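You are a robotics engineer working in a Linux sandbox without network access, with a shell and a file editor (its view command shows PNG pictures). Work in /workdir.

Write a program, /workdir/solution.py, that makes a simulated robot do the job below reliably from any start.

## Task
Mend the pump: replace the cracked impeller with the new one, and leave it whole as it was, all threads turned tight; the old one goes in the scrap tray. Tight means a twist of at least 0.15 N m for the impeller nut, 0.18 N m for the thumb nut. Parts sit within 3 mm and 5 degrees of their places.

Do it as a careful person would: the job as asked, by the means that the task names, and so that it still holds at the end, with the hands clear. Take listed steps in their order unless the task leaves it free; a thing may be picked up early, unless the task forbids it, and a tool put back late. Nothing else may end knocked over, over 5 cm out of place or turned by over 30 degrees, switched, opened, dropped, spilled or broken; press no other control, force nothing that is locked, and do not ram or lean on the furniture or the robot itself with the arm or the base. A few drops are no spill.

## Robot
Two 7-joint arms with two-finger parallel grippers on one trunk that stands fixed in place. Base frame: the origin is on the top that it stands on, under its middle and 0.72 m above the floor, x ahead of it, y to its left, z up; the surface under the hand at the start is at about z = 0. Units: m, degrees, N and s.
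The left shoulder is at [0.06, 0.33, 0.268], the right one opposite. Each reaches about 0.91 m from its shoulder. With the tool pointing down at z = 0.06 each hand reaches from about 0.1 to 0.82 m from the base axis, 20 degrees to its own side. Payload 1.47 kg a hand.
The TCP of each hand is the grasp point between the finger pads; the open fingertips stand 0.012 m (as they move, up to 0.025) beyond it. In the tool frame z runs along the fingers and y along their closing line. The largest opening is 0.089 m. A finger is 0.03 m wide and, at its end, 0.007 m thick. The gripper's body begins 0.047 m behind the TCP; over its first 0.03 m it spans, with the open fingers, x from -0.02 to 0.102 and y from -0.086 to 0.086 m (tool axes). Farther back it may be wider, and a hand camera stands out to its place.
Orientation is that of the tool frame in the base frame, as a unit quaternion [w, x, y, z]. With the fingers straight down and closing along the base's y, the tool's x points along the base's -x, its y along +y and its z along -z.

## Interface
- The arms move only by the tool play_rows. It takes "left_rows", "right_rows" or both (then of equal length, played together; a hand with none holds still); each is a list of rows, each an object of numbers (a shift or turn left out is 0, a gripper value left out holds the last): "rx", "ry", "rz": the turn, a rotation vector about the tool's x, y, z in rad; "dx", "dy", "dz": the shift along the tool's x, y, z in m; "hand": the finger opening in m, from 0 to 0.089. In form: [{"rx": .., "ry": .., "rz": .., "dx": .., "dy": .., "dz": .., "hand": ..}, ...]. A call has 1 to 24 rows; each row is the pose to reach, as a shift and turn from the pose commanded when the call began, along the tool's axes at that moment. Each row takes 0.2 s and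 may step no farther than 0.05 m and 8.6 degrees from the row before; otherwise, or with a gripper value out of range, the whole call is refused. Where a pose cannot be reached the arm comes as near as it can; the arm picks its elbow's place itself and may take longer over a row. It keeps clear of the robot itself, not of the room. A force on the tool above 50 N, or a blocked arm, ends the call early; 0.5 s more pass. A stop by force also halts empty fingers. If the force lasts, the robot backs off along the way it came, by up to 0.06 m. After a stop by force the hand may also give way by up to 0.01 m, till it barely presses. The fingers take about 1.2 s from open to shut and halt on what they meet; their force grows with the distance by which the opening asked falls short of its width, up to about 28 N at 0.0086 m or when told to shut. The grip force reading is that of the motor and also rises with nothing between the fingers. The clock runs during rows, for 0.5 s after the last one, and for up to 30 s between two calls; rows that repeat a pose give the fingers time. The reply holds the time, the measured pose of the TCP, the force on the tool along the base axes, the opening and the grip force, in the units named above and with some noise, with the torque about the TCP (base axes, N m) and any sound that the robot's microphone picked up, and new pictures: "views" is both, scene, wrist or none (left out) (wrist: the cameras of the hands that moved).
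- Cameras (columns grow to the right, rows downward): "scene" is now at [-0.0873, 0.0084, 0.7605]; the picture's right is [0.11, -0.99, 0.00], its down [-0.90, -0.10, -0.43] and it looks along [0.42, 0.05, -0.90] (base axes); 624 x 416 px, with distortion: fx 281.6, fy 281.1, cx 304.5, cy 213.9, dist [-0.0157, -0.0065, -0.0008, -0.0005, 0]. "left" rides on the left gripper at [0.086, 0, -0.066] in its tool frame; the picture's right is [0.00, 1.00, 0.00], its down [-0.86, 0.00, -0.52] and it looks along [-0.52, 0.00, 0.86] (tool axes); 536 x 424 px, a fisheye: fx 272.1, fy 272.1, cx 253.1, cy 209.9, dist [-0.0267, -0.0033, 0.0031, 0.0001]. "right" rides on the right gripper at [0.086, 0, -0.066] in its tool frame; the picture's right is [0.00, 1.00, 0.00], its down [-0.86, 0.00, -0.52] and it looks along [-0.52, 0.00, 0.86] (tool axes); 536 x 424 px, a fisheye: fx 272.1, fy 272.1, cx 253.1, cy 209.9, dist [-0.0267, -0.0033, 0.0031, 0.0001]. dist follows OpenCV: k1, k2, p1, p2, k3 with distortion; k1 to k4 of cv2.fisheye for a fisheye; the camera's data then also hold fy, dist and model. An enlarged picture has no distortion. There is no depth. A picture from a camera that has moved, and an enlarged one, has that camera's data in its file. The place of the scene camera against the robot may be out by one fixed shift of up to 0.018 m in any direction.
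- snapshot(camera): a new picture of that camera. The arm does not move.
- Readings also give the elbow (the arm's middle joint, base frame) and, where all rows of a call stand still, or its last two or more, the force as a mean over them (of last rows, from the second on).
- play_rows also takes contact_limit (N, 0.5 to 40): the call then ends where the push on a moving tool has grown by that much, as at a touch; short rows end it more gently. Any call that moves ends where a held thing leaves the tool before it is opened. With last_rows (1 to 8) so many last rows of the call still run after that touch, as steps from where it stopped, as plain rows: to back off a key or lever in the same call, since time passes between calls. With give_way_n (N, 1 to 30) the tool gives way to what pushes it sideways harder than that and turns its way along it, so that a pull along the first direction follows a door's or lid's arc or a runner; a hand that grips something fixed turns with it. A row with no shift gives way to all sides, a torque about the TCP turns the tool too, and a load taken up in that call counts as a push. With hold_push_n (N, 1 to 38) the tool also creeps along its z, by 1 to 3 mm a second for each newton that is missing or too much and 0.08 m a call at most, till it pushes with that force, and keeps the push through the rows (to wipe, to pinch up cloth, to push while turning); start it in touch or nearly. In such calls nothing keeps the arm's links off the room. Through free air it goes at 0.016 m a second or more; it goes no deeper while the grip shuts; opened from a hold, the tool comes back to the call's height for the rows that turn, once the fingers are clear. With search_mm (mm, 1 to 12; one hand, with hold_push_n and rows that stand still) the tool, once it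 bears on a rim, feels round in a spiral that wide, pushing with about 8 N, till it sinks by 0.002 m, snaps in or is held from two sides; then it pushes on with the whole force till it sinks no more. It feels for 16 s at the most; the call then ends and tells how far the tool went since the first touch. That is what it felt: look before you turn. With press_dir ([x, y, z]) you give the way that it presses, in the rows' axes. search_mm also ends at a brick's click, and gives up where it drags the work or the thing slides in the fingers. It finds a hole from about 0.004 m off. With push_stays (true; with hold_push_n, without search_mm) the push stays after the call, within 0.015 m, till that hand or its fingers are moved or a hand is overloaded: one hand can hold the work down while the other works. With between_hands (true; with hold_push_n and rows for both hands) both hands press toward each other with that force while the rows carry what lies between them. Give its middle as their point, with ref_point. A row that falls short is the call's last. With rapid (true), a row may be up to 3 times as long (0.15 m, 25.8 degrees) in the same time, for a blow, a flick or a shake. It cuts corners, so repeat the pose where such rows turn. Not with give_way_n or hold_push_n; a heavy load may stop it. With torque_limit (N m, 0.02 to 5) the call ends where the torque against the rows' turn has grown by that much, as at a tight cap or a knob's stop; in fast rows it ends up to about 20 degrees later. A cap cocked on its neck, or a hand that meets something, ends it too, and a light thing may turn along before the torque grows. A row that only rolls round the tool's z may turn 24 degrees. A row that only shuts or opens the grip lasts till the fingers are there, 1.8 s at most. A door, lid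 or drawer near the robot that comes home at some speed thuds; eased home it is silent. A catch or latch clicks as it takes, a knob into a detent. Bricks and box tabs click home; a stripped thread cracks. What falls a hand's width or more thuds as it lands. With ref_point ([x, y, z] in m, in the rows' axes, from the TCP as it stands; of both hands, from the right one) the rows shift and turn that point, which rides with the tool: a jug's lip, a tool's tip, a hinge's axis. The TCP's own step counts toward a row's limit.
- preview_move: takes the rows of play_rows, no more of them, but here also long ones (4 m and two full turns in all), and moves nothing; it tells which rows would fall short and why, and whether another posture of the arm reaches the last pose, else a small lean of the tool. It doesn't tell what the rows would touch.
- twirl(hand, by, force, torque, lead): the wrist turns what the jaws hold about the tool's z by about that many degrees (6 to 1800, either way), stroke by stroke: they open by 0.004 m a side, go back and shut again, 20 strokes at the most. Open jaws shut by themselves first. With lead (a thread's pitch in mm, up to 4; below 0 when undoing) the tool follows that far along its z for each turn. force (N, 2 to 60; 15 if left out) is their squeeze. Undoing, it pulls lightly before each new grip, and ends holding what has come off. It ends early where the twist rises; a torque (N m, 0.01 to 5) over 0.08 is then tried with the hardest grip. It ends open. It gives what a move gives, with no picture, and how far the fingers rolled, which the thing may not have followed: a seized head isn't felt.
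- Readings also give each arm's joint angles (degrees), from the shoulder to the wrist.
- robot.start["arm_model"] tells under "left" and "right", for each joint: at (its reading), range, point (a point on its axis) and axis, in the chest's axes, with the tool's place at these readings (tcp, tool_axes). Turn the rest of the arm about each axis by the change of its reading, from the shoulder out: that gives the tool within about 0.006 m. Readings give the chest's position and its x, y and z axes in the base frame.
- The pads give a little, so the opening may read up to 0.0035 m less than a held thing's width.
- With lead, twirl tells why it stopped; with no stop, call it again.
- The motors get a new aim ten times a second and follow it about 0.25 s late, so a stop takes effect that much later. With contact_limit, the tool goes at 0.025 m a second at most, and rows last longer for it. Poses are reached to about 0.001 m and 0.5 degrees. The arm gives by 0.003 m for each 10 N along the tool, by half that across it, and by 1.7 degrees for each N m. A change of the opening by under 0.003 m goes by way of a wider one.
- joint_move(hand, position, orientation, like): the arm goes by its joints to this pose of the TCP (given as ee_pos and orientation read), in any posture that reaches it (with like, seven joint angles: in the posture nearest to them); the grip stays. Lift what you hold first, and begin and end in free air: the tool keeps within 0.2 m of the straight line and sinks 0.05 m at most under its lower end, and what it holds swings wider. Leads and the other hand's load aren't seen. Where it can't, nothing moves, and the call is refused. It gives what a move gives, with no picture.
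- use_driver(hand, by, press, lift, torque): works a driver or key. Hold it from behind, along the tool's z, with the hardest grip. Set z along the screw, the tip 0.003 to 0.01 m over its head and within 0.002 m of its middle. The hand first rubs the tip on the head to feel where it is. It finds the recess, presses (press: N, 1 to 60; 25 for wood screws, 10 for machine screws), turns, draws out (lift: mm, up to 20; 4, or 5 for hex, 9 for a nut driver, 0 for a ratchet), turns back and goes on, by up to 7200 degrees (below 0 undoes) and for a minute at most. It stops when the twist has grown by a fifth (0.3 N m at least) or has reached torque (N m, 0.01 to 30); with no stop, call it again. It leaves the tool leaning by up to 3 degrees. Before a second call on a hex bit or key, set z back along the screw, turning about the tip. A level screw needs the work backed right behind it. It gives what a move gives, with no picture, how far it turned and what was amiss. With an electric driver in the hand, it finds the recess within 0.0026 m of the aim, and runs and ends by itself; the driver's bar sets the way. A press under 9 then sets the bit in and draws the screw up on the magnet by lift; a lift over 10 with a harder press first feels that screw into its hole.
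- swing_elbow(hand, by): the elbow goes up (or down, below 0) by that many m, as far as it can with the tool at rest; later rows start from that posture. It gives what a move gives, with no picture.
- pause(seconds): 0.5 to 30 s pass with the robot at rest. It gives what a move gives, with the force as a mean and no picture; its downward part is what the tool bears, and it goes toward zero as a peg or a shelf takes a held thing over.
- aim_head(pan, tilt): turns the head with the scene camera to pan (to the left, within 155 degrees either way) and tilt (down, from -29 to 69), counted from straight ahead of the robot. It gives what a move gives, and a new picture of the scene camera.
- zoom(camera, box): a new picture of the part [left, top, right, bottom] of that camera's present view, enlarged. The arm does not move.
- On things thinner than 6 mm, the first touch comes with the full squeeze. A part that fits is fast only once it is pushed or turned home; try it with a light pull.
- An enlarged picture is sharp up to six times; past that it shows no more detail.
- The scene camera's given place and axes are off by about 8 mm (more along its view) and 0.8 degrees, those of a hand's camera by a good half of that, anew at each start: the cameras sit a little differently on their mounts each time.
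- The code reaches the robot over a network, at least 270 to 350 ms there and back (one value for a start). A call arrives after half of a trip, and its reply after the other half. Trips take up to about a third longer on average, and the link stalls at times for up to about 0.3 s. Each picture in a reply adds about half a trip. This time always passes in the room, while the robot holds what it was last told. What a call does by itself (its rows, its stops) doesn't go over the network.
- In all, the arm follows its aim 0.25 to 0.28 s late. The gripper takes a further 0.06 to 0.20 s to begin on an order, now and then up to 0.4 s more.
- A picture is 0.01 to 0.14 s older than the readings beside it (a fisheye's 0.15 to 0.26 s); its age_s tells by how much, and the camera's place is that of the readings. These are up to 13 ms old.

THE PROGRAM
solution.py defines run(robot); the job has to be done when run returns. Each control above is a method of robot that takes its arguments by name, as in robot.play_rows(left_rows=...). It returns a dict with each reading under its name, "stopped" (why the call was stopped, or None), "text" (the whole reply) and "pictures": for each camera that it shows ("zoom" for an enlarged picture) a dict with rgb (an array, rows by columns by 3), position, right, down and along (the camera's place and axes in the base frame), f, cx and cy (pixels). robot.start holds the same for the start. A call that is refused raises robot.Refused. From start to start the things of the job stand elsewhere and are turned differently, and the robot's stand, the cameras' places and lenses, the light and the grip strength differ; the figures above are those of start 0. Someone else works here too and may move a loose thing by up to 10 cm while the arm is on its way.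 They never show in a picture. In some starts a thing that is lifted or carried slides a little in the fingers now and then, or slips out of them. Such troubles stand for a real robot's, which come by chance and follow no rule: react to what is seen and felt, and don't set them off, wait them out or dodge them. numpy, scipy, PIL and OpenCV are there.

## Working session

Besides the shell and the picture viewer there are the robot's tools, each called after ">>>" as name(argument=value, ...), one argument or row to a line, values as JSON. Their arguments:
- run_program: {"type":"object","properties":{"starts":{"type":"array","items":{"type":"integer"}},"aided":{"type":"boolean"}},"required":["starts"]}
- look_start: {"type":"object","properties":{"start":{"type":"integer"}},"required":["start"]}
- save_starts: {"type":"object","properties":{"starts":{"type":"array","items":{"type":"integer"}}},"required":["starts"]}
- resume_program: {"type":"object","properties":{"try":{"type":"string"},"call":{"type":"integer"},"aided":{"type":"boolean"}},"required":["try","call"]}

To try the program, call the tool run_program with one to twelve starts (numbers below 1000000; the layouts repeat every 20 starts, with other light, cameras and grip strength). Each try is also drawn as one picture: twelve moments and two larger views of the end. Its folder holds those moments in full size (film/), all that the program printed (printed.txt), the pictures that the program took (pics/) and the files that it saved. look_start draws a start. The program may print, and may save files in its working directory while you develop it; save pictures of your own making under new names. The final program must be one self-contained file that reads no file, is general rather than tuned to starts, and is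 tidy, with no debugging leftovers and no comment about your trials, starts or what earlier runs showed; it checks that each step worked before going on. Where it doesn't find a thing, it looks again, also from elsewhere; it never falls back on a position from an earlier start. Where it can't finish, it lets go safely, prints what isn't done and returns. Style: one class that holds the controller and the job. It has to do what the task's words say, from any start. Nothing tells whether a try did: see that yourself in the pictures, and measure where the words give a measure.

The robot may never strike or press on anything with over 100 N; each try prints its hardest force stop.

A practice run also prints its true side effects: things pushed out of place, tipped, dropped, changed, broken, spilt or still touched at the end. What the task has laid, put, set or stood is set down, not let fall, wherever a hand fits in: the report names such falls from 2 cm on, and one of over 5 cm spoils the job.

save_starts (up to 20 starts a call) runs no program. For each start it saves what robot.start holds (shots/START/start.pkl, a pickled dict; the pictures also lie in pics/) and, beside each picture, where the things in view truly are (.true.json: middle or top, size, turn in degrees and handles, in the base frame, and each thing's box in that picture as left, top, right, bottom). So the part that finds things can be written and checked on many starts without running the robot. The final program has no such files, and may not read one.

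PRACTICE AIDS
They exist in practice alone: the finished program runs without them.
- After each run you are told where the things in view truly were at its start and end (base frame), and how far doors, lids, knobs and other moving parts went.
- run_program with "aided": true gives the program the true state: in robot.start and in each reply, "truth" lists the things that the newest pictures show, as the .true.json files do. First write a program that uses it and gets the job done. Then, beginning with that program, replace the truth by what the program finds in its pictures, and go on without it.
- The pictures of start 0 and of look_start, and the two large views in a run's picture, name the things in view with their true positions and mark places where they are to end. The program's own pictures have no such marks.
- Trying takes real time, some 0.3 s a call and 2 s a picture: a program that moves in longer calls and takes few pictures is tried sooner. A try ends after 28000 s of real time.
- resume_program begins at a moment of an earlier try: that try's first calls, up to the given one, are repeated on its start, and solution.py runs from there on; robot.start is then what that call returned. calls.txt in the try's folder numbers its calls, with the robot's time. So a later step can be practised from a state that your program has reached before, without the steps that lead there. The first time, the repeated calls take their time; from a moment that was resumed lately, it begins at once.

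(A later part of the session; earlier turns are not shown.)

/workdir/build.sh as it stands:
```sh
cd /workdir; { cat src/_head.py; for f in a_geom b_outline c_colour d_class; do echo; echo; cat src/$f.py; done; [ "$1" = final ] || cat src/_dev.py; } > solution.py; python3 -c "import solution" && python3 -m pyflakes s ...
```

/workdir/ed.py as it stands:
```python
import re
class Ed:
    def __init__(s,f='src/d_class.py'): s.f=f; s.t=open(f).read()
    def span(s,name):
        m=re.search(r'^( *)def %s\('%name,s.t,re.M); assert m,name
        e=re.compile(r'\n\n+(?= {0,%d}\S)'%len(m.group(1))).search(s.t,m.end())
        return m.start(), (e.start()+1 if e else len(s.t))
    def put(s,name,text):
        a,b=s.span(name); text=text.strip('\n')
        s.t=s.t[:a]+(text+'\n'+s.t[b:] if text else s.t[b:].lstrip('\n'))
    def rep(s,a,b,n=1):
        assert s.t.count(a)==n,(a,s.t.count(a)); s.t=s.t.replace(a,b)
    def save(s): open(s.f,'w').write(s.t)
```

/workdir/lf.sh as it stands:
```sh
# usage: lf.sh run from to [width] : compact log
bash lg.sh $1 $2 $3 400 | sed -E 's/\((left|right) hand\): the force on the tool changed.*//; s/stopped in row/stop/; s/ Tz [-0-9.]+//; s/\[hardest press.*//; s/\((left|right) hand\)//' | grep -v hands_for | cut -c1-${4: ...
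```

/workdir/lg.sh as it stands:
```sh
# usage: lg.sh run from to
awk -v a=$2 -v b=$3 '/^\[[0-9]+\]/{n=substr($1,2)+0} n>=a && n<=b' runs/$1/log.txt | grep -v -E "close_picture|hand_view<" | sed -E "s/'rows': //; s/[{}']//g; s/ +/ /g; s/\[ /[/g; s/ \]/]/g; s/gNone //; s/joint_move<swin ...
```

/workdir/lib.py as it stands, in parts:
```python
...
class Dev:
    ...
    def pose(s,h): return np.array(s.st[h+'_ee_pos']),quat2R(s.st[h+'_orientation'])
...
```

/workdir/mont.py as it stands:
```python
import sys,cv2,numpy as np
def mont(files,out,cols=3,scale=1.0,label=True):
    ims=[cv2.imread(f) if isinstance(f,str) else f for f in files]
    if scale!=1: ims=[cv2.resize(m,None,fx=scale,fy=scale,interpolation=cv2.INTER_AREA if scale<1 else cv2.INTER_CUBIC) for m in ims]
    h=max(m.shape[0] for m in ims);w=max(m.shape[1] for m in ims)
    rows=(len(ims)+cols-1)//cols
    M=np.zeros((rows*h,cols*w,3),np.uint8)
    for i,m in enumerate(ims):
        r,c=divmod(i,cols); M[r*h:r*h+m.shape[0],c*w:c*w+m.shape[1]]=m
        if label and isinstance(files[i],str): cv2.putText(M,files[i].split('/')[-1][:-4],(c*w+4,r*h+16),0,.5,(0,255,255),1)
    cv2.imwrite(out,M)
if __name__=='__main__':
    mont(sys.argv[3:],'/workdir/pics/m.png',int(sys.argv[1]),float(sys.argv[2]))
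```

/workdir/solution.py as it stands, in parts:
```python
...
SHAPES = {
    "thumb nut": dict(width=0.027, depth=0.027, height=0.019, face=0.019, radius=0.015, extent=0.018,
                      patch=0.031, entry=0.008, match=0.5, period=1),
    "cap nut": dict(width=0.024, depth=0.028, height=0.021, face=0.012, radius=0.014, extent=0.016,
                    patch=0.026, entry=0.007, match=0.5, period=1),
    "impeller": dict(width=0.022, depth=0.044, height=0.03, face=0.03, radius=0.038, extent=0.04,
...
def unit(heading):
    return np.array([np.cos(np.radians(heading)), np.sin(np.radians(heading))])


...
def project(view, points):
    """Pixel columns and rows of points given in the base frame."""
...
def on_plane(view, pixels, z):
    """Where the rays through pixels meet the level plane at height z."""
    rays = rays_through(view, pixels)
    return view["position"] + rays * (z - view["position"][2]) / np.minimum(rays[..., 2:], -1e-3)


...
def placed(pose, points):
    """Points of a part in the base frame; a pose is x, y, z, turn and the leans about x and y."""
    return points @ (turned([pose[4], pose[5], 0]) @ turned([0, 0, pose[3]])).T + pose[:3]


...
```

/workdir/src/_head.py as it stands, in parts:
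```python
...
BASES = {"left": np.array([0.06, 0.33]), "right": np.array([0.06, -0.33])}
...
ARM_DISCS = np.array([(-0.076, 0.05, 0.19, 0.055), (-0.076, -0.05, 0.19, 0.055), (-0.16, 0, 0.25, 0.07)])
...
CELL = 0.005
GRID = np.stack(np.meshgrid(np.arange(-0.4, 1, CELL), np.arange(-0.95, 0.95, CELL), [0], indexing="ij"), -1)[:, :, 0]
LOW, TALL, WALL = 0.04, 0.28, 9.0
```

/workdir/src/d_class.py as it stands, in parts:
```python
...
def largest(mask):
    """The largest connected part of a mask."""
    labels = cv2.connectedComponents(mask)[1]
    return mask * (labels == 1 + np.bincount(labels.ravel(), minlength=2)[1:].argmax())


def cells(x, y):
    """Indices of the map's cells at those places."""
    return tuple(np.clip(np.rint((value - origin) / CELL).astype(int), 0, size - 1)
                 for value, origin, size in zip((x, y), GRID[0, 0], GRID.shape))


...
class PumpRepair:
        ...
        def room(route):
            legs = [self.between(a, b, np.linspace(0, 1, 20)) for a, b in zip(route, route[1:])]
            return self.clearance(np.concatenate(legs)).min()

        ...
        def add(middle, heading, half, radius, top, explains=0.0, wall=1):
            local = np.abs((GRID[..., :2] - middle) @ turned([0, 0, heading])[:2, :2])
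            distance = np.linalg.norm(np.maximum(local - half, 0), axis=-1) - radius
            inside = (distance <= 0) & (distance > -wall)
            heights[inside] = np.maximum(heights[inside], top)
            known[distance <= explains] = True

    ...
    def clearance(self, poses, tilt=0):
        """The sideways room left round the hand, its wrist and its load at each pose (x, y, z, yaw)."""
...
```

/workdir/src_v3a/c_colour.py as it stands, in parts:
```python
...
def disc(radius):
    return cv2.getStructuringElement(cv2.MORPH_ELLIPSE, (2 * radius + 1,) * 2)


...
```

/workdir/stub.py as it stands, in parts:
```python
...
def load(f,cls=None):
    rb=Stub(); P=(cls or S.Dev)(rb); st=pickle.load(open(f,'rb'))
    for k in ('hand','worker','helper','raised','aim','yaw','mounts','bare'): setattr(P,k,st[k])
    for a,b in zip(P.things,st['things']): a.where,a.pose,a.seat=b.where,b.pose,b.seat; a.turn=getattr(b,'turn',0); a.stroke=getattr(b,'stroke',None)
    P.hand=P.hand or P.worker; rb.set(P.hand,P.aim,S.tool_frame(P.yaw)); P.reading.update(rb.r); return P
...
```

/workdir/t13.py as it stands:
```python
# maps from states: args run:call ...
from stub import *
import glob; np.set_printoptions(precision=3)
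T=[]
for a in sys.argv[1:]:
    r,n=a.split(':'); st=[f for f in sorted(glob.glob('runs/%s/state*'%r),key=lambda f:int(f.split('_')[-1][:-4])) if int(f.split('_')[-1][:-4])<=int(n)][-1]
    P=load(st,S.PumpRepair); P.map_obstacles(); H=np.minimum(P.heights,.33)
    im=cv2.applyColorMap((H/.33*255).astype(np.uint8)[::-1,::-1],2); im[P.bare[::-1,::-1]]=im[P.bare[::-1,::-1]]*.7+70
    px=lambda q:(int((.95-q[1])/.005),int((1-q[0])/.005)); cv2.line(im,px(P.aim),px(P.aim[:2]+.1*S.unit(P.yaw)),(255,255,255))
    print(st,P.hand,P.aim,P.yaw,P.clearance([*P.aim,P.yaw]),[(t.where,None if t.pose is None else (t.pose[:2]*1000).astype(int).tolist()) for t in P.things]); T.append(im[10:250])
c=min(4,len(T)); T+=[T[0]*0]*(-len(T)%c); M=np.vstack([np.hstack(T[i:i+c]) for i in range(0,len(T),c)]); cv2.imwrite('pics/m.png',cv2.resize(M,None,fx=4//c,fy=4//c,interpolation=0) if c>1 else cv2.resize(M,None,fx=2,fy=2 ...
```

```bash
cd /workdir && bash lf.sh 016_start14 211 240 170;  bash lf.sh 016_start14 251 275 170 | head -22; bash lf.sh 016_start8 305 372 150 | grep -v "snapshot\|hand_view"
```

```text
[212] 522 JM<travel r [209.4 -118.9 134.2] yaw 117 F [-0.2,0.1,0.7] gap 70.3 q [54 -36 0 165 0 51 -62] 
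[213] 524 JM<travel r [119.8 -94.5 133.6] yaw 179 F [-1.1,-0.1,0.3] gap 70.3 q [76 -41 0 167 0 53 -102] 
[214] 526 JM<travel r [20.4 -109.5 104.2] yaw -110 F [0.0,-0.2,0.6] gap 70.3 q [100 -42 0 174 0 48 -150] 
 FIT 21 impeller at [20.8 -110. 0.5] d [0.6 -0.2 0.5] [66.3 0.9 -0.1] q 0.90
[216] 528 grasp<pick_up 2 g0.038 [-0.3 -0.7 0. -0.] r [21.7 -109.2 102.9] yaw -110 F [-0.6,-0.2,-0.5] gap 37.6 
[217] 532 lift<lower CL: 5,12 [0. 0. 60. -0.] r [21.6 -110.8 44.3] yaw -110 F [0.1,-0.1,-0.4] gap 37.6 
[218] 534 centre<grasp 1 [-0.5 0.6 0. -0.] r [20.3 -109.7 44.1] yaw -110 F [0.0,-1.4,0.6] gap 37.6 
[219] 535 grasp<pick_up 1 g0 [0. 0. 0. -0.] r [20.3 -109.6 44.3] yaw -110 F [0.0,0.4,1.1] gap 22.4 
[220] 537 lift<back_off 2 [0. 0. -20. -0.] r [19.3 -110.6 65.4] yaw -110 F [-0.9,0.3,-0.7] gap 22.4 
Trouble in fit the new impeller: no clear way there is known
[221] 539 JM<travel r [20.7 -109.5 133.9] yaw -110 F [-0.7,0.3,-1.6] gap 22.4 q [100 -47 0 170 0 56 -149] 
[222] 541 JM<travel r [270.7 -153.4 134.2] yaw -170 F [-0.3,-0.2,-1.3] gap 22.4 q [40 -32 0 162 0 49 -149] 
[223] 543 JM<travel r [359.8 -290.1 83.7] yaw 158 F [-1.2,-0.2,0.1] gap 22.4 q [9 -17 -1 161 -1 35 -149] 
[224] 546 lift<lower CL: 4,14 [0. 0. 69. -0.] r [360.1 -290. 44.3] yaw 158 F [-0.8,0.2,1.5] gap 22.4 stop 10 
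[225] 548 lift<set_down 4 g0.0404 [0. 0. -60. -0.] r [360.1 -289.7 104.9] yaw 158 F [-1.4,-0.1,-1.0] gap 40.3 
 FIT 22 impeller at [359.8 -290.3 0.4] d [-0.2 -0.3 0.4] [-20.9 -0. -0.5] q 0.81
[228] 553 JM<travel r [360. -290.2 103.9] yaw 88 F [0.1,-0.1,0.2] gap 69.7 q [7 -20 0 160 0 40 -79] 
 FIT 23 impeller at [359.6 -290.4 0.6] d [-0.4 -0. 0.6] [-21.2 -0.6 -0.] q 0.88
[230] 556 grasp<pick_up 2 g0.038 [-0.4 -0.5 0. -0.] r [360.1 -290.2 104.] yaw 88 F [-0.5,-0.8,0.0] gap 37.8 
[231] 559 lift<lower CL: 5,12 [0. 0. 60. -0.] r [359.9 -290.2 44.6] yaw 88 F [0.1,0.2,-0.5] gap 37.8 
[232] 561 grasp<pick_up 1 g0 [0. 0. 0. -0.] r [360.1 -290.7 44.6] yaw 88 F [0.7,0.4,0.3] gap 23.9 
[233] 562 lift<back_off 2 [0. 0. -20. -0.] r [360.7 -289.8 64.6] yaw 88 F [-1.0,0.4,0.0] gap 23.9 
[234] 564 JM<travel r [359.5 -290.8 153.8] yaw 88 F [0.1,-0.4,0.1] gap 23.9 q [8 -27 0 156 0 51 -79] 
[235] 566 JM<travel r [168.5 42.6 224.1] yaw 94 F [0.1,0.7,-0.7] gap 23.9 q [71 -15 2 133 0 61 -20] 
 TRUE in hand [(new impeller,array([-1.5,-0.6,-30.1]),0)]
 FIT 24 impeller at [168.7 45.1 180.6] d [0.2 2.5 0.5] [-16.1 2.8 -0.7] q 0.64
[237] 568 line_up<slide_on 3 [-2.5 0. 42. 1.2] r [168.8 39.3 181.5] yaw 95 F [-1.2,0.4,0.4] gap 23.9 
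[238] 572 lift<lower CL: 8,16 [0. 0. 63. -0.] r [169.2 39.4 137.8] yaw 95 F [0.5,2.3,-1.4] gap 22.6 stop 13 
[239] 573 lift<slide_on 1 [0. 0. 1.5 -0.] r [169.2 39.5 137.8] yaw 95 F [0.9,-0.9,1.9] gap 22.6 
[240] 575 feel<slide_on<install r [169.2 39.5 137.6] yaw 95 F [0.1,0.3,3.4] gap 22.7 

[251] 592 JM<travel r [169.2 42.4 220.2] yaw 45 F [-0.4,0.4,0.2] gap 44.3 q [69 -14 4 133 1 61 27] 
[252] 593 grasp<take_off 1 g0.038 [0. 0. 0. -0.] r [169.2 42.3 219.9] yaw 45 F [0.0,0.3,-0.7] gap 38.1 
[253] 598 lift<lower CL: 5,20 [0. 0. 95.1 -0.] r [168.5 41.3 124.8] yaw 45 F [0.3,-0.4,0.5] gap 38.1 
[254] 599 centre<grasp 1 [0.8 -0.3 0. -0.] r [169.7 42.4 125.4] yaw 45 F [-0.6,-0.2,-0.2] gap 38.1 
[255] 601 grasp<take_off 1 g0 [0. 0. 0. -0.] r [169.5 42.3 125.2] yaw 45 F [-0.2,-0.6,-0.2] gap 23.6 
[256] 603 lift<draw_out CL: 14,6 [0. 0. -30. -0.] r [168.6 43.3 153.8] yaw 45 F [0.1,-0.4,-1.0] gap 22.5 
[257] 605 lift<back_off 5 [0. 0. -70. -0.] r [168.4 42.3 225.1] yaw 45 F [-0.2,-0.3,0.0] gap 22.5 
[258] 606 JM<travel r [168.5 42.3 224.6] yaw 45 F [0.0,-0.1,-0.5] gap 22.5 q [71 -15 2 133 0 61 27] 
 TRUE in hand [(new impeller,array([-1.5,-2.3,-30.6]),1)]
 FIT 26 impeller at [167.4 42. 179.6] d [-1.1 -0.3 -1.] [-14.3 -0.5 1.] q 0.59
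[260] 608 line_up<slide_on 3 [1. -0. 42. -0.7] r [168.1 43.3 182.5] yaw 45 F [-0.8,0.8,-0.7] gap 22.5 
[261] 613 lift<lower CL: 8,16 [0. 0. 63. -0.] r [169.6 42.8 125.3] yaw 45 F [0.4,-0.8,0.3] gap 22.5 stop 16 
[262] 616 lift<back_off 7 g0.045 [0. 0. -80. -0.] r [170.2 44.2 205.] yaw 45 F [-0.3,0.7,0.1] gap 44.4 
 FIT 27 impeller at [168.7 42.3 80.5] d [-0.4 -0.2 0.5] [-14.4 -0.4 0.6] q 0.81
Done: fit the new impeller
STEP fit the impeller nut call 263
[265] 620 JM<travel r [340.9 110.7 178.] yaw 68 F [-0.1,0.1,0.3] gap 69.6 q [59 12 -2 109 0 57 -10] 
[266] 622 JM<travel r [340.3 110.5 87.6] yaw 68 F [0.7,0.2,-0.2] gap 69.6 q [56 20 1 115 0 44 -9] 
 FIT 28 cap nut at [340.1 111.5 0.2] d [-0.2 0.7 0.2] [-106.1 2.2 -1.1] q 0.74
[268] 624 grasp<pick_up 2 g0.04 [0.5 -0.4 0. -0.] r [340.3 110.6 87.8] yaw 68 F [0.1,-0.6,-0.1] gap 39.7 
[269] 628 lift<lower CL: 5,12 [0. 0. 60. -0.] r [340.1 111.1 28.2] yaw 68 F [-0.8,0.2,0.8] gap 39.7 
[270] 629 grasp<pick_up 1 g0 [0. 0. 0. -0.] r [340.1 111.1 28.3] yaw 68 F [0.5,-0.5,-0.7] gap 24.2 
[305] 698 lift<back_off 2 [0. 0. -20. -0.] r [279.3 -29.8 47.3] yaw -16 F [0.3,-0.3,-0.2] gap 27.7 
[306] 700 JM<travel r [279.9 -29.6 177.6] yaw -16 F [-0.2,0.1,0.0] gap 27.7 q [53 -15 0 141 0 53 69] 
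[307] 702 JM<travel r [161. 103.8 207.] yaw -16 F [0.7,0.7,-0.3] gap 0.0 q [75 -3 1 124 0 58 93] stopped : the held thing left the tool; the commanded
[308] 704 feel<check_hold<swing_to r [161. 103.9 207.] yaw -16 F [0.3,-0.1,0.1] gap 0.0 
Trouble in fit the near thumb nut: the near thumb nut is no longer between the fingers
[309] 706 lift<back_off 1 g0.045 [0. 0. 0. -0.] r [159.9 104.7 207.] yaw -16 F [-0.4,-1.1,0.2] gap 45.1 
[311] 709 JM<travel r [161.5 104. 419.1] yaw -43 F [-0.2,-0.1,0.8] gap 45.1 q [72 -3 4 89 0 94 119] 
[313] 713 JM<travel r [161.4 104. 420.2] yaw 77 F [-0.3,0.3,-0.2] gap 45.1 q [72 -3 4 89 0 94 0] 
[316] 719 JM<travel r [202.1 221.6 197.8] yaw -63 F [0.4,-0.1,-0.2] gap 70.0 q [75 20 0 95 0 63 138] 
[318] 722 JM<travel r [216. 246.9 198.] yaw 7 F [0.2,0.0,-0.2] gap 70.0 q [73 26 1 87 0 66 68] 
[320] 727 JM<travel r [211.4 244.9 169.] yaw -63 F [0.5,-0.9,0.2] gap 70.0 q [76 26 -1 90 0 62 137] 
[321] 728 JM<travel r [208.2 242.4 147.] yaw -63 F [0.5,-0.1,-0.2] gap 70.0 q [76 27 -1 93 0 59 137] 
[322] 729 JM<travel r [203.7 236.3 120.4] yaw -63 F [0.4,0.4,0.2] gap 70.0 q [76 28 0 97 0 54 137] 
[324] 731 JM<travel r [208.3 245.3 131.7] yaw -63 F [0.7,0.4,-0.5] gap 70.0 q [76 29 0 93 0 57 137] 
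[325] 733 JM<travel r [212.9 253.6 141.5] yaw -63 F [-0.1,0.8,0.5] gap 70.0 q [76 30 0 90 0 59 137] 
[326] 735 JM<travel r [216.9 261.5 154.3] yaw 8 F [-0.6,0.2,0.8] gap 70.0 q [73 31 2 86 -1 62 68] 
[328] 742 JM<travel r [160.8 103.6 419.9] yaw -163 F [0.0,-0.4,1.1] gap 70.0 q [69 -3 6 89 0 94 -120] 
[330] 745 JM<travel r [148.5 203.3 198.1] yaw -141 F [-0.4,0.3,-0.3] gap 70.0 q [76 14 4 103 -1 62 -137] 
[332] 750 JM<travel r [172.2 243.5 197.9] yaw 79 F [-0.2,0.0,-0.6] gap 70.0 q [76 23 3 91 -1 65 1] 
[334] 753 JM<travel r [217.3 259.6 151.1] yaw 7 F [-0.2,-0.4,-0.3] gap 70.0 q [74 31 0 87 0 62 68] 
[336] 756 JM<travel r [213.3 251.3 140.5] yaw -63 F [-0.3,-0.6,-0.5] gap 70.0 q [75 29 0 90 0 59 137] 
[337] 757 JM<travel r [209.1 244.1 131.3] yaw -63 F [0.0,-0.2,0.3] gap 70.0 q [75 28 0 94 0 57 138] 
[338] 759 JM<travel r [204.5 235.1 121.5] yaw -63 F [0.0,-0.3,-0.7] gap 70.0 q [75 27 0 97 0 54 138] 
 LIE 4 thumb nut 3 foot [193.5 257.3 19.8] lean 178 head -176 q 0.93 [([0.205,0.148,0.12],0),([0.34,-0.05,0.01],0),([0.193,0.257,0.01],180)]
[340] 761 JM<travel r [204.3 234.9 155.4] yaw -63 F [-0.2,0.0,0.6] gap 70.0 q [75 25 0 95 0 59 138] 
[341] 765 JM<travel r [193. 257.3 156.] yaw 107 F [0.4,-0.1,0.1] gap 70.0 q [76 29 0 89 0 61 -29] 
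[342] 767 JM<travel r [192.4 257.6 105.7] yaw 107 F [0.1,0.0,0.1] gap 70.0 q [76 32 1 92 0 55 -29] 
[343] 768 grasp<rescue 2 g0.047 [0. 0. 0. -0.] r [192.9 257.3 106.2] yaw 107 F [1.4,0.6,0.6] gap 47.1 
[344] 770 lift<lower CL: 5,16 [0. 0. 78. -0.] r [193.1 257.6 94.9] yaw 107 F [-0.3,0.1,1.6] gap 47.1 stop 5 
Trouble in fit the near thumb nut: the fingers met something on their way to the near thumb nut
[347] 774 JM<travel r [186.3 252.9 145.2] yaw 107 F [-0.1,-0.5,-0.2] gap 70.1 q [76 28 2 92 -1 59 -28] 
[348] 776 JM<travel r [181.1 259.2 154.8] yaw 107 F [-0.6,-1.0,-0.9] gap 70.1 q [76 29 2 89 -1 61 -27] 
[349] 777 JM<travel r [176.4 264.4 155.1] yaw 107 F [0.1,0.9,0.4] gap 70.1 q [77 29 2 88 -1 61 -27] 
[350] 783 JM<travel r [176.7 264.6 155.3] yaw -63 F [0.1,0.6,0.5] gap 70.1 q [79 29 0 88 0 61 141] 
[351] 784 JM<travel r [194.4 246.5 132.3] yaw -63 F [0.9,0.0,0.9] gap 70.1 q [77 28 -1 94 0 57 139] 
[352] 785 JM<travel r [204.3 235.3 119.2] yaw -63 F [0.5,0.2,-0.4] gap 70.1 q [76 28 -1 97 0 54 138] 
[354] 789 JM<travel r [204.2 235.7 169.3] yaw -63 F [0.5,0.5,0.0] gap 70.1 q [76 24 -1 94 0 61 138] 
[355] 791 JM<travel r [303.6 77.3 334.3] yaw -63 F [0.0,1.4,-0.7] gap 70.1 q [59 0 0 100 0 80 121] 
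[356] 795 JM<travel r [304.3 -38.9 420.] yaw 50 F [0.7,-0.5,0.9] gap 70.1 q [51 -16 -1 102 0 94 0] 
[357] 798 joint_raise_arms<head_views r [240.5 -115.4 984.8] yaw -92 F [0.1,1.1,-0.1] gap 70.1 q [48 2 4 5 -2 82 0] 
[358] 800 head_views<search_views<<genexpr> pan: -50,tilt: 62 r [240.3 -115.6 984.9] yaw -65 F [0.2,-0.3,0.2] gap 70.1 
[359] 803 head_views<search_views<<genexpr> pan: 50,tilt: 62 r [240.3 -115.6 984.9] yaw -65 F [0.0,0.2,0.2] gap 70.1 
[360] 805 head_views<search_views<<genexpr> pan: 0,tilt: 62 r [240.3 -115.6 984.9] yaw -65 F [0.8,0.4,-0.1] gap 70.1 
[361] 808 JM<use r [304.6 -38.9 420.] yaw 50 F [0.3,-0.2,-0.6] gap 70.1 q [49 -16 0 101 0 94 0] 
[362] 811 JM<travel r [307.3 86. 338.7] yaw 11 F [-0.1,-1.7,0.7] gap 70.1 q [50 1 9 97 0 81 48] 
[363] 813 JM<travel r [201.9 263. 149.3] yaw -62 F [0.4,0.6,0.4] gap 70.1 q [76 31 0 87 0 61 138] 
[364] 815 JM<travel r [202.2 262.4 119.3] yaw -62 F [0.6,-0.9,0.3] gap 70.1 q [76 32 0 89 0 57 138] 
[366] 818 JM<travel r [214.9 288.6 119.9] yaw 8 F [0.5,0.8,0.3] gap 70.1 q [75 38 1 79 -1 61 68] 
[368] 820 JM<travel r [207.8 296.4 129.5] yaw 8 F [0.3,0.2,1.0] gap 70.1 q [75 39 1 76 -1 63 69] 
[369] 821 JM<travel r [195.3 309.6 148.5] yaw 8 F [0.1,0.7,-0.6] gap 70.1 q [76 41 1 71 -1 67 70] 
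[370] 825 JM<travel r [167. 226.1 197.9] yaw -59 F [-0.7,-0.3,-1.0] gap 70.1 q [81 19 -2 96 0 63 138] 
[372] 828 JM<travel r [179.1 252. 197.9] yaw 11 F [0.0,0.0,-0.1] gap 70.1 q [76 25 1 88 0 66 68] 
```

```bash
cd /workdir && grep '^\[344\]' runs/016_start8/log.txt; grep -n "def trace" -A14 src_v2/d_class.py; cat t7.py; bash lf.sh 016_start8 372 470 150 | grep -v "snapshot\|hand_view\|JM<travel" | head -40
```

```text
[344] 770 move<lift<lower {'contact_limit': 5, 'rows': '16 gNone [ 0.  0. 78. -0.]'} r [193.1 257.6  94.9] yaw 107 F [-0.3, 0.1, 1.6] Tz -0.01 gap 47.1 stopped in row 5 (right hand): the force on the tool changed by as much as was asked; the commanded pose now lies on the row's line, as far along as the tool got 
488:    def trace(self, part, guess, reach, sweep=0):
489-        """Look closely for an upright part. Gives the picture, the pixel of its top and its fitted pose, or None."""
490-        top = np.array([0, 0, part.face])
491-        picture = self.close_picture(guess[:3] + 0.8 * top, part.extent + reach + 0.004)
492-        view = self.view_of(picture, self.hand)
493-        pose, share = fit_outline(view, part.shape, guess, reach, sweep)
494-        rise, lean = (0.003, 7) if self.hand in self.mounts else (0.025, 12)
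495-        if share < part.match or abs(pose[2] - guess[2]) > rise or np.hypot(*pose[4:]) > lean:
496-            return None
497-        return picture, project(view, pose[:3] + top), pose
498-
499-    def locate(self, part, guess, reach, sweep=0):
500-        """The pose (x, y, z, turn) of a part that stands upright at the guess's height, or None."""
501-        traced = self.trace(part, guess, reach, sweep)
502-        if traced is None:
import re,sys,glob,pickle,numpy as np
import solution as S
np.set_printoptions(precision=1,suppress=True,linewidth=200)
num=lambda s:np.array([float(x) for x in re.findall(r'-?\d+\.?\d*',s)])
for d in sorted(glob.glob('runs/%s_*'%sys.argv[1])):
    L=open(d+'/log.txt').read().split('\n'); F=pickle.load(open(d+'/fits.pkl','rb'))
    for i,l in enumerate(L):
        m=re.search(r' [lr] (\[[^\]]*\]) yaw (-?\d+)',l)
        if m: tcp=num(m.group(1)); yaw=float(m.group(2))
        if 'TRUE in hand [(' in l:
            t=num(l[l.index('array'):]); k=int(L[i+1].split()[1]); v,shape,guess,a,kk,pose,share=F[k]
            face=S.SHAPES[shape]['face']; loc=S.on_plane(v,S.project(v,pose[:3]+[0,0,face]),guess[2]+face)
            R=S.turned([0,0,yaw]); zt=t[2]+1000*(S.SHAPES[shape]['depth']-S.SHAPES[shape]['height']/2)
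            print(d[9:].ljust(8),shape.ljust(9),'true',(t[:3]@R)[:2],'%.1f'%zt,t[3],'fit',((pose[:3]-guess[:3])*1000)@R,'loc',((loc-guess[:3])*1000@R)[:2],'q%.2f'%share,'BAD' if 'Trouble' in L[i+2] else '')
 LIE 5 thumb nut 2 foot [187.4 267.1 17.4] lean 114 head -60 q 0.79 [([0.205,0.148,0.12],0),([0.34,-0.05,0.01],0),([0.193,0.257,0.01],180)]
[375] 836 grasp<rescue 2 g0.047 [0. 0. 0. -0.] r [192.9 258.8 151.6] yaw 116 F [0.3,-0.4,0.4] gap 47.2 
[376] 842 lift<lower CL: 5,22 [0. 0. 123. -0.] r [192.6 258.9 28.6] yaw 116 F [0.1,-0.5,0.0] gap 47.2 
[377] 844 grasp<rescue 1 g0 [0. 0. 0. -0.] r [192.6 258.8 28.6] yaw 116 F [0.9,-0.9,0.1] gap 27.5 
[378] 846 lift<draw_out CL: 14,6 [0. 0. -30. -0.] r [192.9 258.2 59.] yaw 116 F [0.6,-0.2,-0.4] gap 27.5 
[379] 847 lift<back_off 2 [0. 0. -20. -0.] r [192.7 258.1 78.9] yaw 116 F [-0.1,0.1,-1.0] gap 27.5 
[383] 855 lift<lower CL: 4,11 [0. 0. 52. -0.] r [260.2 -29.8 28.6] yaw 176 F [-0.4,0.1,0.1] gap 27.2 stop 10 
[384] 858 lift<set_down 4 g0.0452 [0. 0. -60. -0.] r [260.3 -30.5 88.8] yaw 176 F [0.2,0.0,0.4] gap 45.6 
 LIE 6 thumb nut 5 foot [262. -30.1 19.5] lean 179 head 88 q 0.96 [([0.205,0.148,0.12],0),([0.34,-0.05,0.01],0),([0.262,-0.03,0.01],180)]
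[402] 884 grasp<rescue 2 g0.047 [0. 0. 0. -0.] r [262.1 -29.4 76.4] yaw -109 F [-0.3,-0.9,0.1] gap 46.5 
[403] 887 lift<lower CL: 5,10 [0. 0. 48. -0.] r [261.8 -29.6 27.8] yaw -109 F [0.3,-0.3,-0.3] gap 46.5 
[404] 888 grasp<rescue 1 g0 [0. 0. 0. -0.] r [261.7 -29.6 27.9] yaw -109 F [0.2,-0.7,1.1] gap 28.0 
[405] 890 lift<draw_out CL: 14,6 [0. 0. -30. -0.] r [262. -29.3 57.7] yaw -109 F [0.4,-1.3,-0.2] gap 28.0 
[406] 892 lift<back_off 2 [0. 0. -20. -0.] r [262. -29.6 78.1] yaw -109 F [0.2,0.0,-0.5] gap 28.0 
[408] 901 lay_down<rescue 12 [0. 0. 0. -0. 70.] r [220.9 -50. 98.4] yaw 135 F [-0.1,-0.4,-0.4] gap 28.0 q [60 16 -39 145 66 88 -164] 
[409] 906 lift<lower CL: 4,17 [-78. 0. 28.4 -0.] r [219.9 -50.1 23.6] yaw 135 F [0.3,0.4,2.4] gap 28.0 q [55 33 -31 140 73 89 -175] stop 17 
[410] 908 lift<set_down 4 g0.046 [56.4 0. -20.5 -0.] r [219.6 -50.1 83.4] yaw 135 F [0.0,0.3,-0.6] gap 46.0 q [57 19 -35 144 67 87 -166] 
[411] 910 lift<back_off 4 [71.8 0. -26.1 -0.] r [220.5 -49.5 159.9] yaw 135 F [0.0,-0.8,0.7] gap 46.0 q [58 1 -37 147 59 85 -152] 
[412] 913 back_off<set_down 12 [0. 0. 0. -0. -70.] r [220.2 -49.4 160.4] yaw 135 F [-0.2,0.3,0.4] gap 46.0 q [54 -23 5 151 2 52 -77] 
 LIE 7 thumb nut 5 foot [220.8 -46.5 14.5] lean 92 head 138 q 0.95 [([0.205,0.148,0.12],0),([0.34,-0.05,0.01],0),([0.213,-0.04,0.014],90)]
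[428] 941 grasp<rescue 2 g0.047 [0. 0. 0. -0.] r [212.9 -39.5 77.7] yaw 137 F [-0.8,0.7,-0.3] gap 47.3 
[429] 944 lift<lower CL: 5,10 [0. 0. 48. -0.] r [212.7 -38.9 29.8] yaw 137 F [0.6,0.1,0.0] gap 46.8 
[430] 946 grasp<rescue 1 g0 [0. 0. 0. -0.] r [212.6 -39. 29.9] yaw 137 F [-0.1,0.0,-0.6] gap 26.8 
[431] 948 lift<draw_out CL: 14,6 [0. 0. -30. -0.] r [212.7 -39.4 59.9] yaw 137 F [0.4,-0.2,-0.1] gap 26.8 
[432] 949 lift<back_off 2 [0. 0. -20. -0.] r [212.9 -38.6 79.8] yaw 137 F [0.7,0.4,-0.4] gap 26.8 
[434] 955 lay_down<rescue 12 [0. 0. 0. -0. 70.] r [179.4 -49.3 97.9] yaw 142 F [0.3,-0.4,-1.0] gap 26.8 q [72 16 -45 147 65 89 -165] 
[435] 959 lift<lower CL: 4,17 [-78. 0. 28.4 -0.] r [179.9 -50.4 23.8] yaw 142 F [-1.3,0.3,0.3] gap 26.8 q [51 29 -23 143 69 83 -175] stop 17 
[436] 962 lift<set_down 4 g0.0448 [56.4 0. -20.5 -0.] r [179.7 -50.9 84.] yaw 142 F [-1.0,-0.1,-0.5] gap 45.3 q [52 16 -25 147 63 84 -166] 
[437] 964 lift<back_off 4 [71.6 0. -26.1 -0.] r [180.1 -50. 159.4] yaw 142 F [0.0,0.2,1.4] gap 45.3 q [51 0 -26 150 57 85 -152] 
[438] 967 back_off<set_down 12 [0. 0. 0. -0. -70.] r [180.4 -49.5 160.2] yaw 141 F [0.6,0.0,-1.2] gap 45.3 q [50 -29 16 154 9 53 -82] 
 LIE 8 thumb nut 5 foot [170.4 -42.2 -0.] lean 1 head -107 q 0.96 [([0.205,0.148,0.12],0),([0.34,-0.05,0.01],0),([0.17,-0.043,0.01],0)]
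 FIT 33 thumb nut at [170.9 -42.5 0.4] d [0.5 -0.2 0.4] [93.3 0.5 -1.3] q 0.90
[455] 994 grasp<pick_up 2 g0.043 [0. 0.4 0. -0.] r [170.9 -42.5 86.9] yaw 29 F [0.0,0.3,0.6] gap 43.3 
[456] 997 lift<lower CL: 5,12 [0. 0. 60. -0.] r [171.1 -42.3 26.9] yaw 29 F [-0.2,0.2,-0.8] gap 43.3 
[457] 998 grasp<pick_up 1 g0 [0. 0. 0. -0.] r [171. -42.3 27.] yaw 29 F [-0.3,0.6,0.1] gap 27.7 
[458] 1000 lift<back_off 2 [0. 0. -20. -0.] r [170.7 -42.6 47.1] yaw 29 F [-1.5,-0.5,-0.6] gap 27.7 
 TRUE in hand [(thumb nut,array([1.4,0.8,-16.7]),0)]
 FIT 34 thumb nut at [162.5 105.3 180.3] d [1.9 1.1 0.6] [291.2 -0.1 0.6] q 0.86
[462] 1008 line_up<start_thread 1 [2.1 -0. 14. -0.] r [159.7 102.6 193.] yaw -133 F [0.8,0.0,-0.6] gap 27.4 
[463] 1011 lift<lower CL: 6,9 [0. 0. 26. -0.] r [159.9 103.1 174.3] yaw -133 F [-0.1,0.7,-0.1] gap 27.4 stop 9 
```

```bash
cd /workdir && sed -n '/^ *34[0-9]/p' runs/016_start8/calls.txt | cut -c1-120 | head -5; grep -n "time\|76[0-9]\.\|77[0-9]\." runs/016_start8/calls.txt | cut -c1-100 | head -20; ls runs/016_start8/pics | grep -E '^3[3-9][0-9].*png' | tr '\n' ' '
```

```text
340 761.0 s joint_move
341 765.4 s joint_move
342 766.6 s joint_move
343 768.4 s play_rows
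344 770.3 s play_rows
340:340 761.0 s joint_move
341:341 765.4 s joint_move
342:342 766.6 s joint_move
343:343 768.4 s play_rows
344:344 770.3 s play_rows
345:345 770.7 s snapshot
346:346 772.4 s play_rows
347:347 773.8 s joint_move
348:348 775.6 s joint_move
349:349 776.8 s joint_move
793:793 1761.7 s play_rows
794:794 1764.9 s play_rows
795:795 1766.6 s play_rows
796:796 1768.0 s play_rows
797:797 1769.6 s joint_move
798:798 1772.6 s play_rows
799:799 1774.7 s play_rows
800:800 1775.0 s zoom
801:801 1776.8 s joint_move
802:802 1778.3 s joint_move
336_zoom.png 340_zoom.png 346_zoom.png 355_right.png 357_right.png 359_right.png 362_right.png 365_right.png 372_right.png 376_right.png 381_right.png 383_right.png 386_right.png 388_right.png 392_right.png 399_right.png 
```

```bash
cd /workdir && P=runs/016_start8/pics; python3 mont.py 3 1 $P/357_right.png $P/381_right.png $P/392_right.png
```

```text
(no output)
```

View /workdir/pics/m.png

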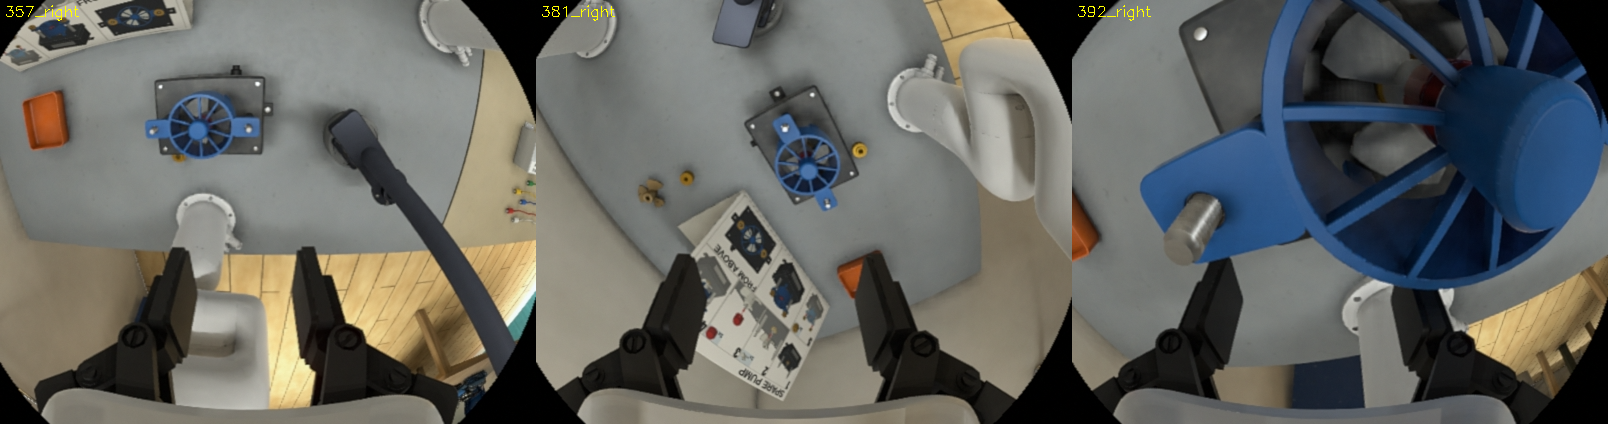

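```bash
cd /workdir && cat > t7.py <<'EOF'
import re,sys,glob,pickle,numpy as np
import solution as S
np.set_printoptions(precision=2,suppress=True,linewidth=200)
num=lambda s:np.array([float(x) for x in re.findall(r'-?\d+\.?\d*',s)])
E={}
for d in sorted(sum([glob.glob('runs/%s_*'%a) for a in sys.argv[1:]],[])):
    L=open(d+'/log.txt').read().split('\n'); F=pickle.load(open(d+'/fits.pkl','rb'))
    for i,l in enumerate(L):
        m=re.search(r' [lr] (\[[^\]]*\]) yaw (-?\d+)',l)
        if m: tcp=num(m.group(1)); yaw=float(m.group(2))
        if 'TRUE in hand [(' in l and 'FIT' in L[i+1]:
            t=num(l[l.index('array'):]); k=int(L[i+1].split()[1]); v,shape,guess,a,kk,pose,share=F[k]
            if share<.35: continue
            face=S.SHAPES[shape]['face']; H=S.SHAPES[shape]['height']
            if shape=='impeller': t[:2]-=2.7*S.unit(pose[3]+120*np.argmin([np.linalg.norm((t[:2]-2.7*S.unit(pose[3]+120*j))@S.unit(yaw+90))+.3*np.linalg.norm(t[:2]-2.7*S.unit(pose[3]+120*j)) for j in range(3)]))
            u=S.unit(yaw); c=[pose[:3],S.placed(pose,np.array([0,0,H/2])),S.placed(pose,np.array([0,0,face])),S.on_plane(v,S.project(v,S.placed(pose,np.array([0,0,face]))),guess[2]+face)]
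            E.setdefault(shape,[]).append([t[:2]@u]+[((q[:2]-guess[:2])*1000-t[:2])@u for q in c]+[(q[:2]-guess[:2])*1000@S.unit(yaw+90) for q in c[:3]]+[t[3]])
print('true x | err foot, mid, top, top-on-plane | y foot mid top | tilt')
for s,e in E.items(): e=np.array(e); print(s,len(e),'\n mean',e.mean(0),'\n sd  ',e.std(0),'\n max ',np.abs(e).max(0))
EOF
python3 t7.py 015 016; python3 - <<'EOF'
import json,glob,numpy as np
for s in range(20):
    T={}
    for k in (s,s+20,s+40):
        for f in glob.glob('/workdir/shots/%d/**/*.true.json'%k,recursive=True):
            j=json.load(open(f)); j=j if isinstance(j,list) else j.get('things',j)
            for t in j: T.setdefault(t['name'],t.get('centre') or t.get('middle') or t.get('top'))
    g=np.array(T['impeller guard'][:2]); tr=np.array(T.get('scrap tray',T.get('pump scrap',[9,9]))[:2]); B=np.array([[.06,.33],[.06,-.33]])
    print(s,g,np.linalg.norm(B-g,axis=1).round(3),np.linalg.norm(B-tr,axis=1).round(3),T.get('new impeller'))
EOF
```

```text
true x | err foot, mid, top, top-on-plane | y foot mid top | tilt
impeller 17 
 mean [ 0.77  0.13 -0.01 -0.15 -0.44 -0.24 -0.12 -0.01  0.12] 
 sd   [0.89 0.93 0.75 0.68 0.85 0.33 0.29 0.35 0.32] 
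 max  [3.06 2.1  1.69 1.59 2.01 0.84 0.74 0.7  1.  ]
cap nut 17 
 mean [ 0.35  0.32 -0.47 -0.58 -1.15  0.25  0.3   0.31  0.06] 
 sd   [0.77 0.65 0.67 0.68 0.91 0.43 0.43 0.43 0.24] 
 max  [1.84 1.42 1.59 1.72 2.99 1.1  1.14 1.15 1.  ]
guard 18 
 mean [-0.51 -0.18 -0.34 -0.43 -0.24  0.14 -0.06 -0.17  0.  ] 
 sd   [0.96 0.58 0.68 0.74 0.87 0.77 0.49 0.42 0.  ] 
 max  [2.26 1.23 1.72 1.99 1.91 1.51 1.08 0.88 0.  ]
thumb nut 43 
 mean [ 0.04 -0.31 -0.38 -0.45 -0.42  0.25  0.26  0.27  0.23] 
 sd   [0.9  0.62 0.61 0.6  1.14 0.59 0.57 0.55 0.42] 
 max  [2.61 1.67 1.72 1.76 2.87 1.16 1.24 1.36 1.  ]
0 [0.17  0.113] [0.243 0.456] [0.391 0.802] [0.121, -0.054, 0.015]
1 [0.17  0.113] [0.243 0.456] [0.391 0.802] [0.204, -0.136, 0.015]
2 [0.24  0.113] [0.282 0.478] [0.462 0.838] [0.246, -0.156, 0.015]
3 [0.276 0.148] [0.282 0.525] [0.501 0.888] [0.245, -0.116, 0.015]
4 [0.24  0.184] [0.232 0.545] [0.473 0.899] [0.19, -0.071, 0.015]
5 [0.24  0.113] [0.282 0.478] [0.462 0.838] [0.195, -0.09, 0.015]
6 [0.24  0.113] [0.282 0.478] [0.462 0.838] [0.069, 0.087, 0.015]
7 [0.205 0.148] [0.233 0.5  ] [0.431 0.85 ] [0.22, -0.13, 0.015]
8 [0.205 0.148] [0.233 0.5  ] [0.431 0.85 ] [0.174, -0.038, 0.015]
9 [0.24  0.184] [0.232 0.545] [0.473 0.899] [0.107, 0.09, 0.015]
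10 [0.24 0.2 ] [0.222 0.56 ] [0.317 0.931] [0.214, -0.057, 0.015]
11 [0.24  0.113] [0.282 0.478] [0.462 0.838] [0.211, -0.122, 0.015]
12 [0.24  0.113] [0.282 0.478] [0.462 0.838] [0.244, -0.166, 0.015]
13 [0.19 0.15] [0.222 0.497] [0.247 0.872] [0.177, -0.036, 0.015]
14 [0.17  0.042] [0.308 0.388] [0.39  0.741] [0.023, -0.112, 0.015]
15 [ 0.219 -0.205] [0.558 0.202] [0.915 0.445] [0.121, -0.04, 0.015]
16 [0.17  0.113] [0.243 0.456] [0.391 0.802] [0.27, 0.284, 0.015]
17 [0.134 0.078] [0.263 0.415] [0.354 0.754] [0.11, -0.111, 0.015]
18 [0.17  0.113] [0.243 0.456] [0.391 0.802] [0.105, -0.037, 0.015]
19 [0.24 0.2 ] [0.222 0.56 ] [0.317 0.931] [0.229, -0.014, 0.015]
```

```bash
cd /workdir && cp -r src src_v3b && cat > /tmp/p3.py <<'EOF'
from ed import Ed
e=Ed()
e.put('unseen_heights','''
def unseen_heights(unseen, seen):
    """How tall the unseen cells of the bench may be. Their longest straight front is the leaflet, which leans back."""
    labels = cv2.connectedComponents(cv2.morphologyEx(unseen, cv2.MORPH_OPEN, disc(3)))[1]
    wide = cv2.morphologyEx(unseen, cv2.MORPH_OPEN, disc(10)) * labels
    tall = cv2.dilate(np.isin(labels, wide[wide > 0]).astype(np.uint8), disc(4)) * unseen
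    heights = np.where(tall, TALL, LOW)
    places = GRID[..., :2]
    nearer = places * (1 - 0.01 / np.linalg.norm(places, axis=-1, keepdims=True).clip(0.01))
    front = places[tall * seen[cells(*np.moveaxis(nearer, -1, 0))] > 0]
    depths = front @ unit(np.arange(360))
    lines = [np.abs(depths - depth) < 0.008 for depth in np.arange(0.15, 0.7, CELL)]
    line, heading = np.unravel_index(np.argmax(np.sum(lines, 1)), (len(lines), 360))
    front = front[lines[line][:, heading]]
    if len(front) > 60:
        depth, aside = np.moveaxis((places - front.mean(0)) @ unit(np.array([heading, heading + 90])), -1, 0)
        leaflet = (tall > 0) & (depth > -0.02) & (np.abs(aside) < 0.28)
        heights[leaflet] = (0.025 * np.ceil(depth[leaflet] / 0.012) + 0.05).clip(0.05, TALL)
    return heights
''')
e.rep('''        add((-0.04, 0), 0, (0.04, 0), 0.02, WALL, 0.03)
''','')
e.rep('''        bench = cv2.fillConvexPoly(known.copy(), cv2.convexHull(cv2.findNonZero(known)), 1)
        unseen = cv2.morphologyEx(known, cv2.MORPH_CLOSE, disc(2)) < bench
        heights[unseen] = unseen_heights(unseen.astype(np.uint8))[unseen]
''','''        corners = cv2.boxPoints(cv2.minAreaRect(cv2.findNonZero(known * (self.bare | near_tray))))
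        bench = cv2.fillConvexPoly(np.zeros_like(known), np.rint(corners).astype(np.int32), 1)
        known = cv2.morphologyEx(known, cv2.MORPH_CLOSE, disc(2))
        unseen = known < bench
        heights[unseen] = unseen_heights(unseen.astype(np.uint8), known)[unseen]
''')
e.rep('''known * (self.bare | near_tray)''','''known * self.bare''')
e.rep('''                self.bare[np.linalg.norm(GRID[..., :2] - thing.pose[:2], axis=-1) < thing.radius + 0.015] = True
''','''                hidden = thing.radius + (0.03 if thing is self.tray else 0.015)
                self.bare[np.linalg.norm(GRID[..., :2] - thing.pose[:2], axis=-1) < hidden] = True
''')
e.rep('''        known = largest(cv2.morphologyEx(known.astype(np.uint8), cv2.MORPH_OPEN, disc(2)))''','''        known = largest(cv2.morphologyEx((known | self.bare).astype(np.uint8), cv2.MORPH_OPEN, disc(2)))''')
e.rep('''        known = self.bare.copy()
''','''        known = np.zeros_like(self.bare)
''')
e.rep('''    def clearance(self, poses, tilt=0):''','''    def clearance(self, poses, tilt=0, hand=None):''')
e.rep('''complex(*self.base)''','''complex(*BASES[hand or self.hand])''')
e.rep('''        return (self.room[(level, *cells(spots.real, spots.imag))] - discs[:, 3]).min(1)
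''','''        rooms = self.room[(level, *cells(spots.real, spots.imag))] - discs[:, 3]
        # The arm keeps clear of the head's mast by itself.
        from_mast = np.abs(spots - spots.real.clip(-0.08, 0)) - 0.02 - discs[:, 3]
        return np.minimum(rooms.min(1), from_mast[:, :-len(ARM_DISCS)].min(1))
''')
e.save()
EOF
PYTHONPATH=. python3 /tmp/p3.py && bash build.sh && python3 t13.py $(for s in 0 1 2 4 5 7 8 11 13 14 17 18; do echo 016_start$s:40; done) $(for s in 6 9 10 13 15 16 17 19; do echo 015_start$s:40; done) >/dev/null
```

```text
1456 solution.py
```

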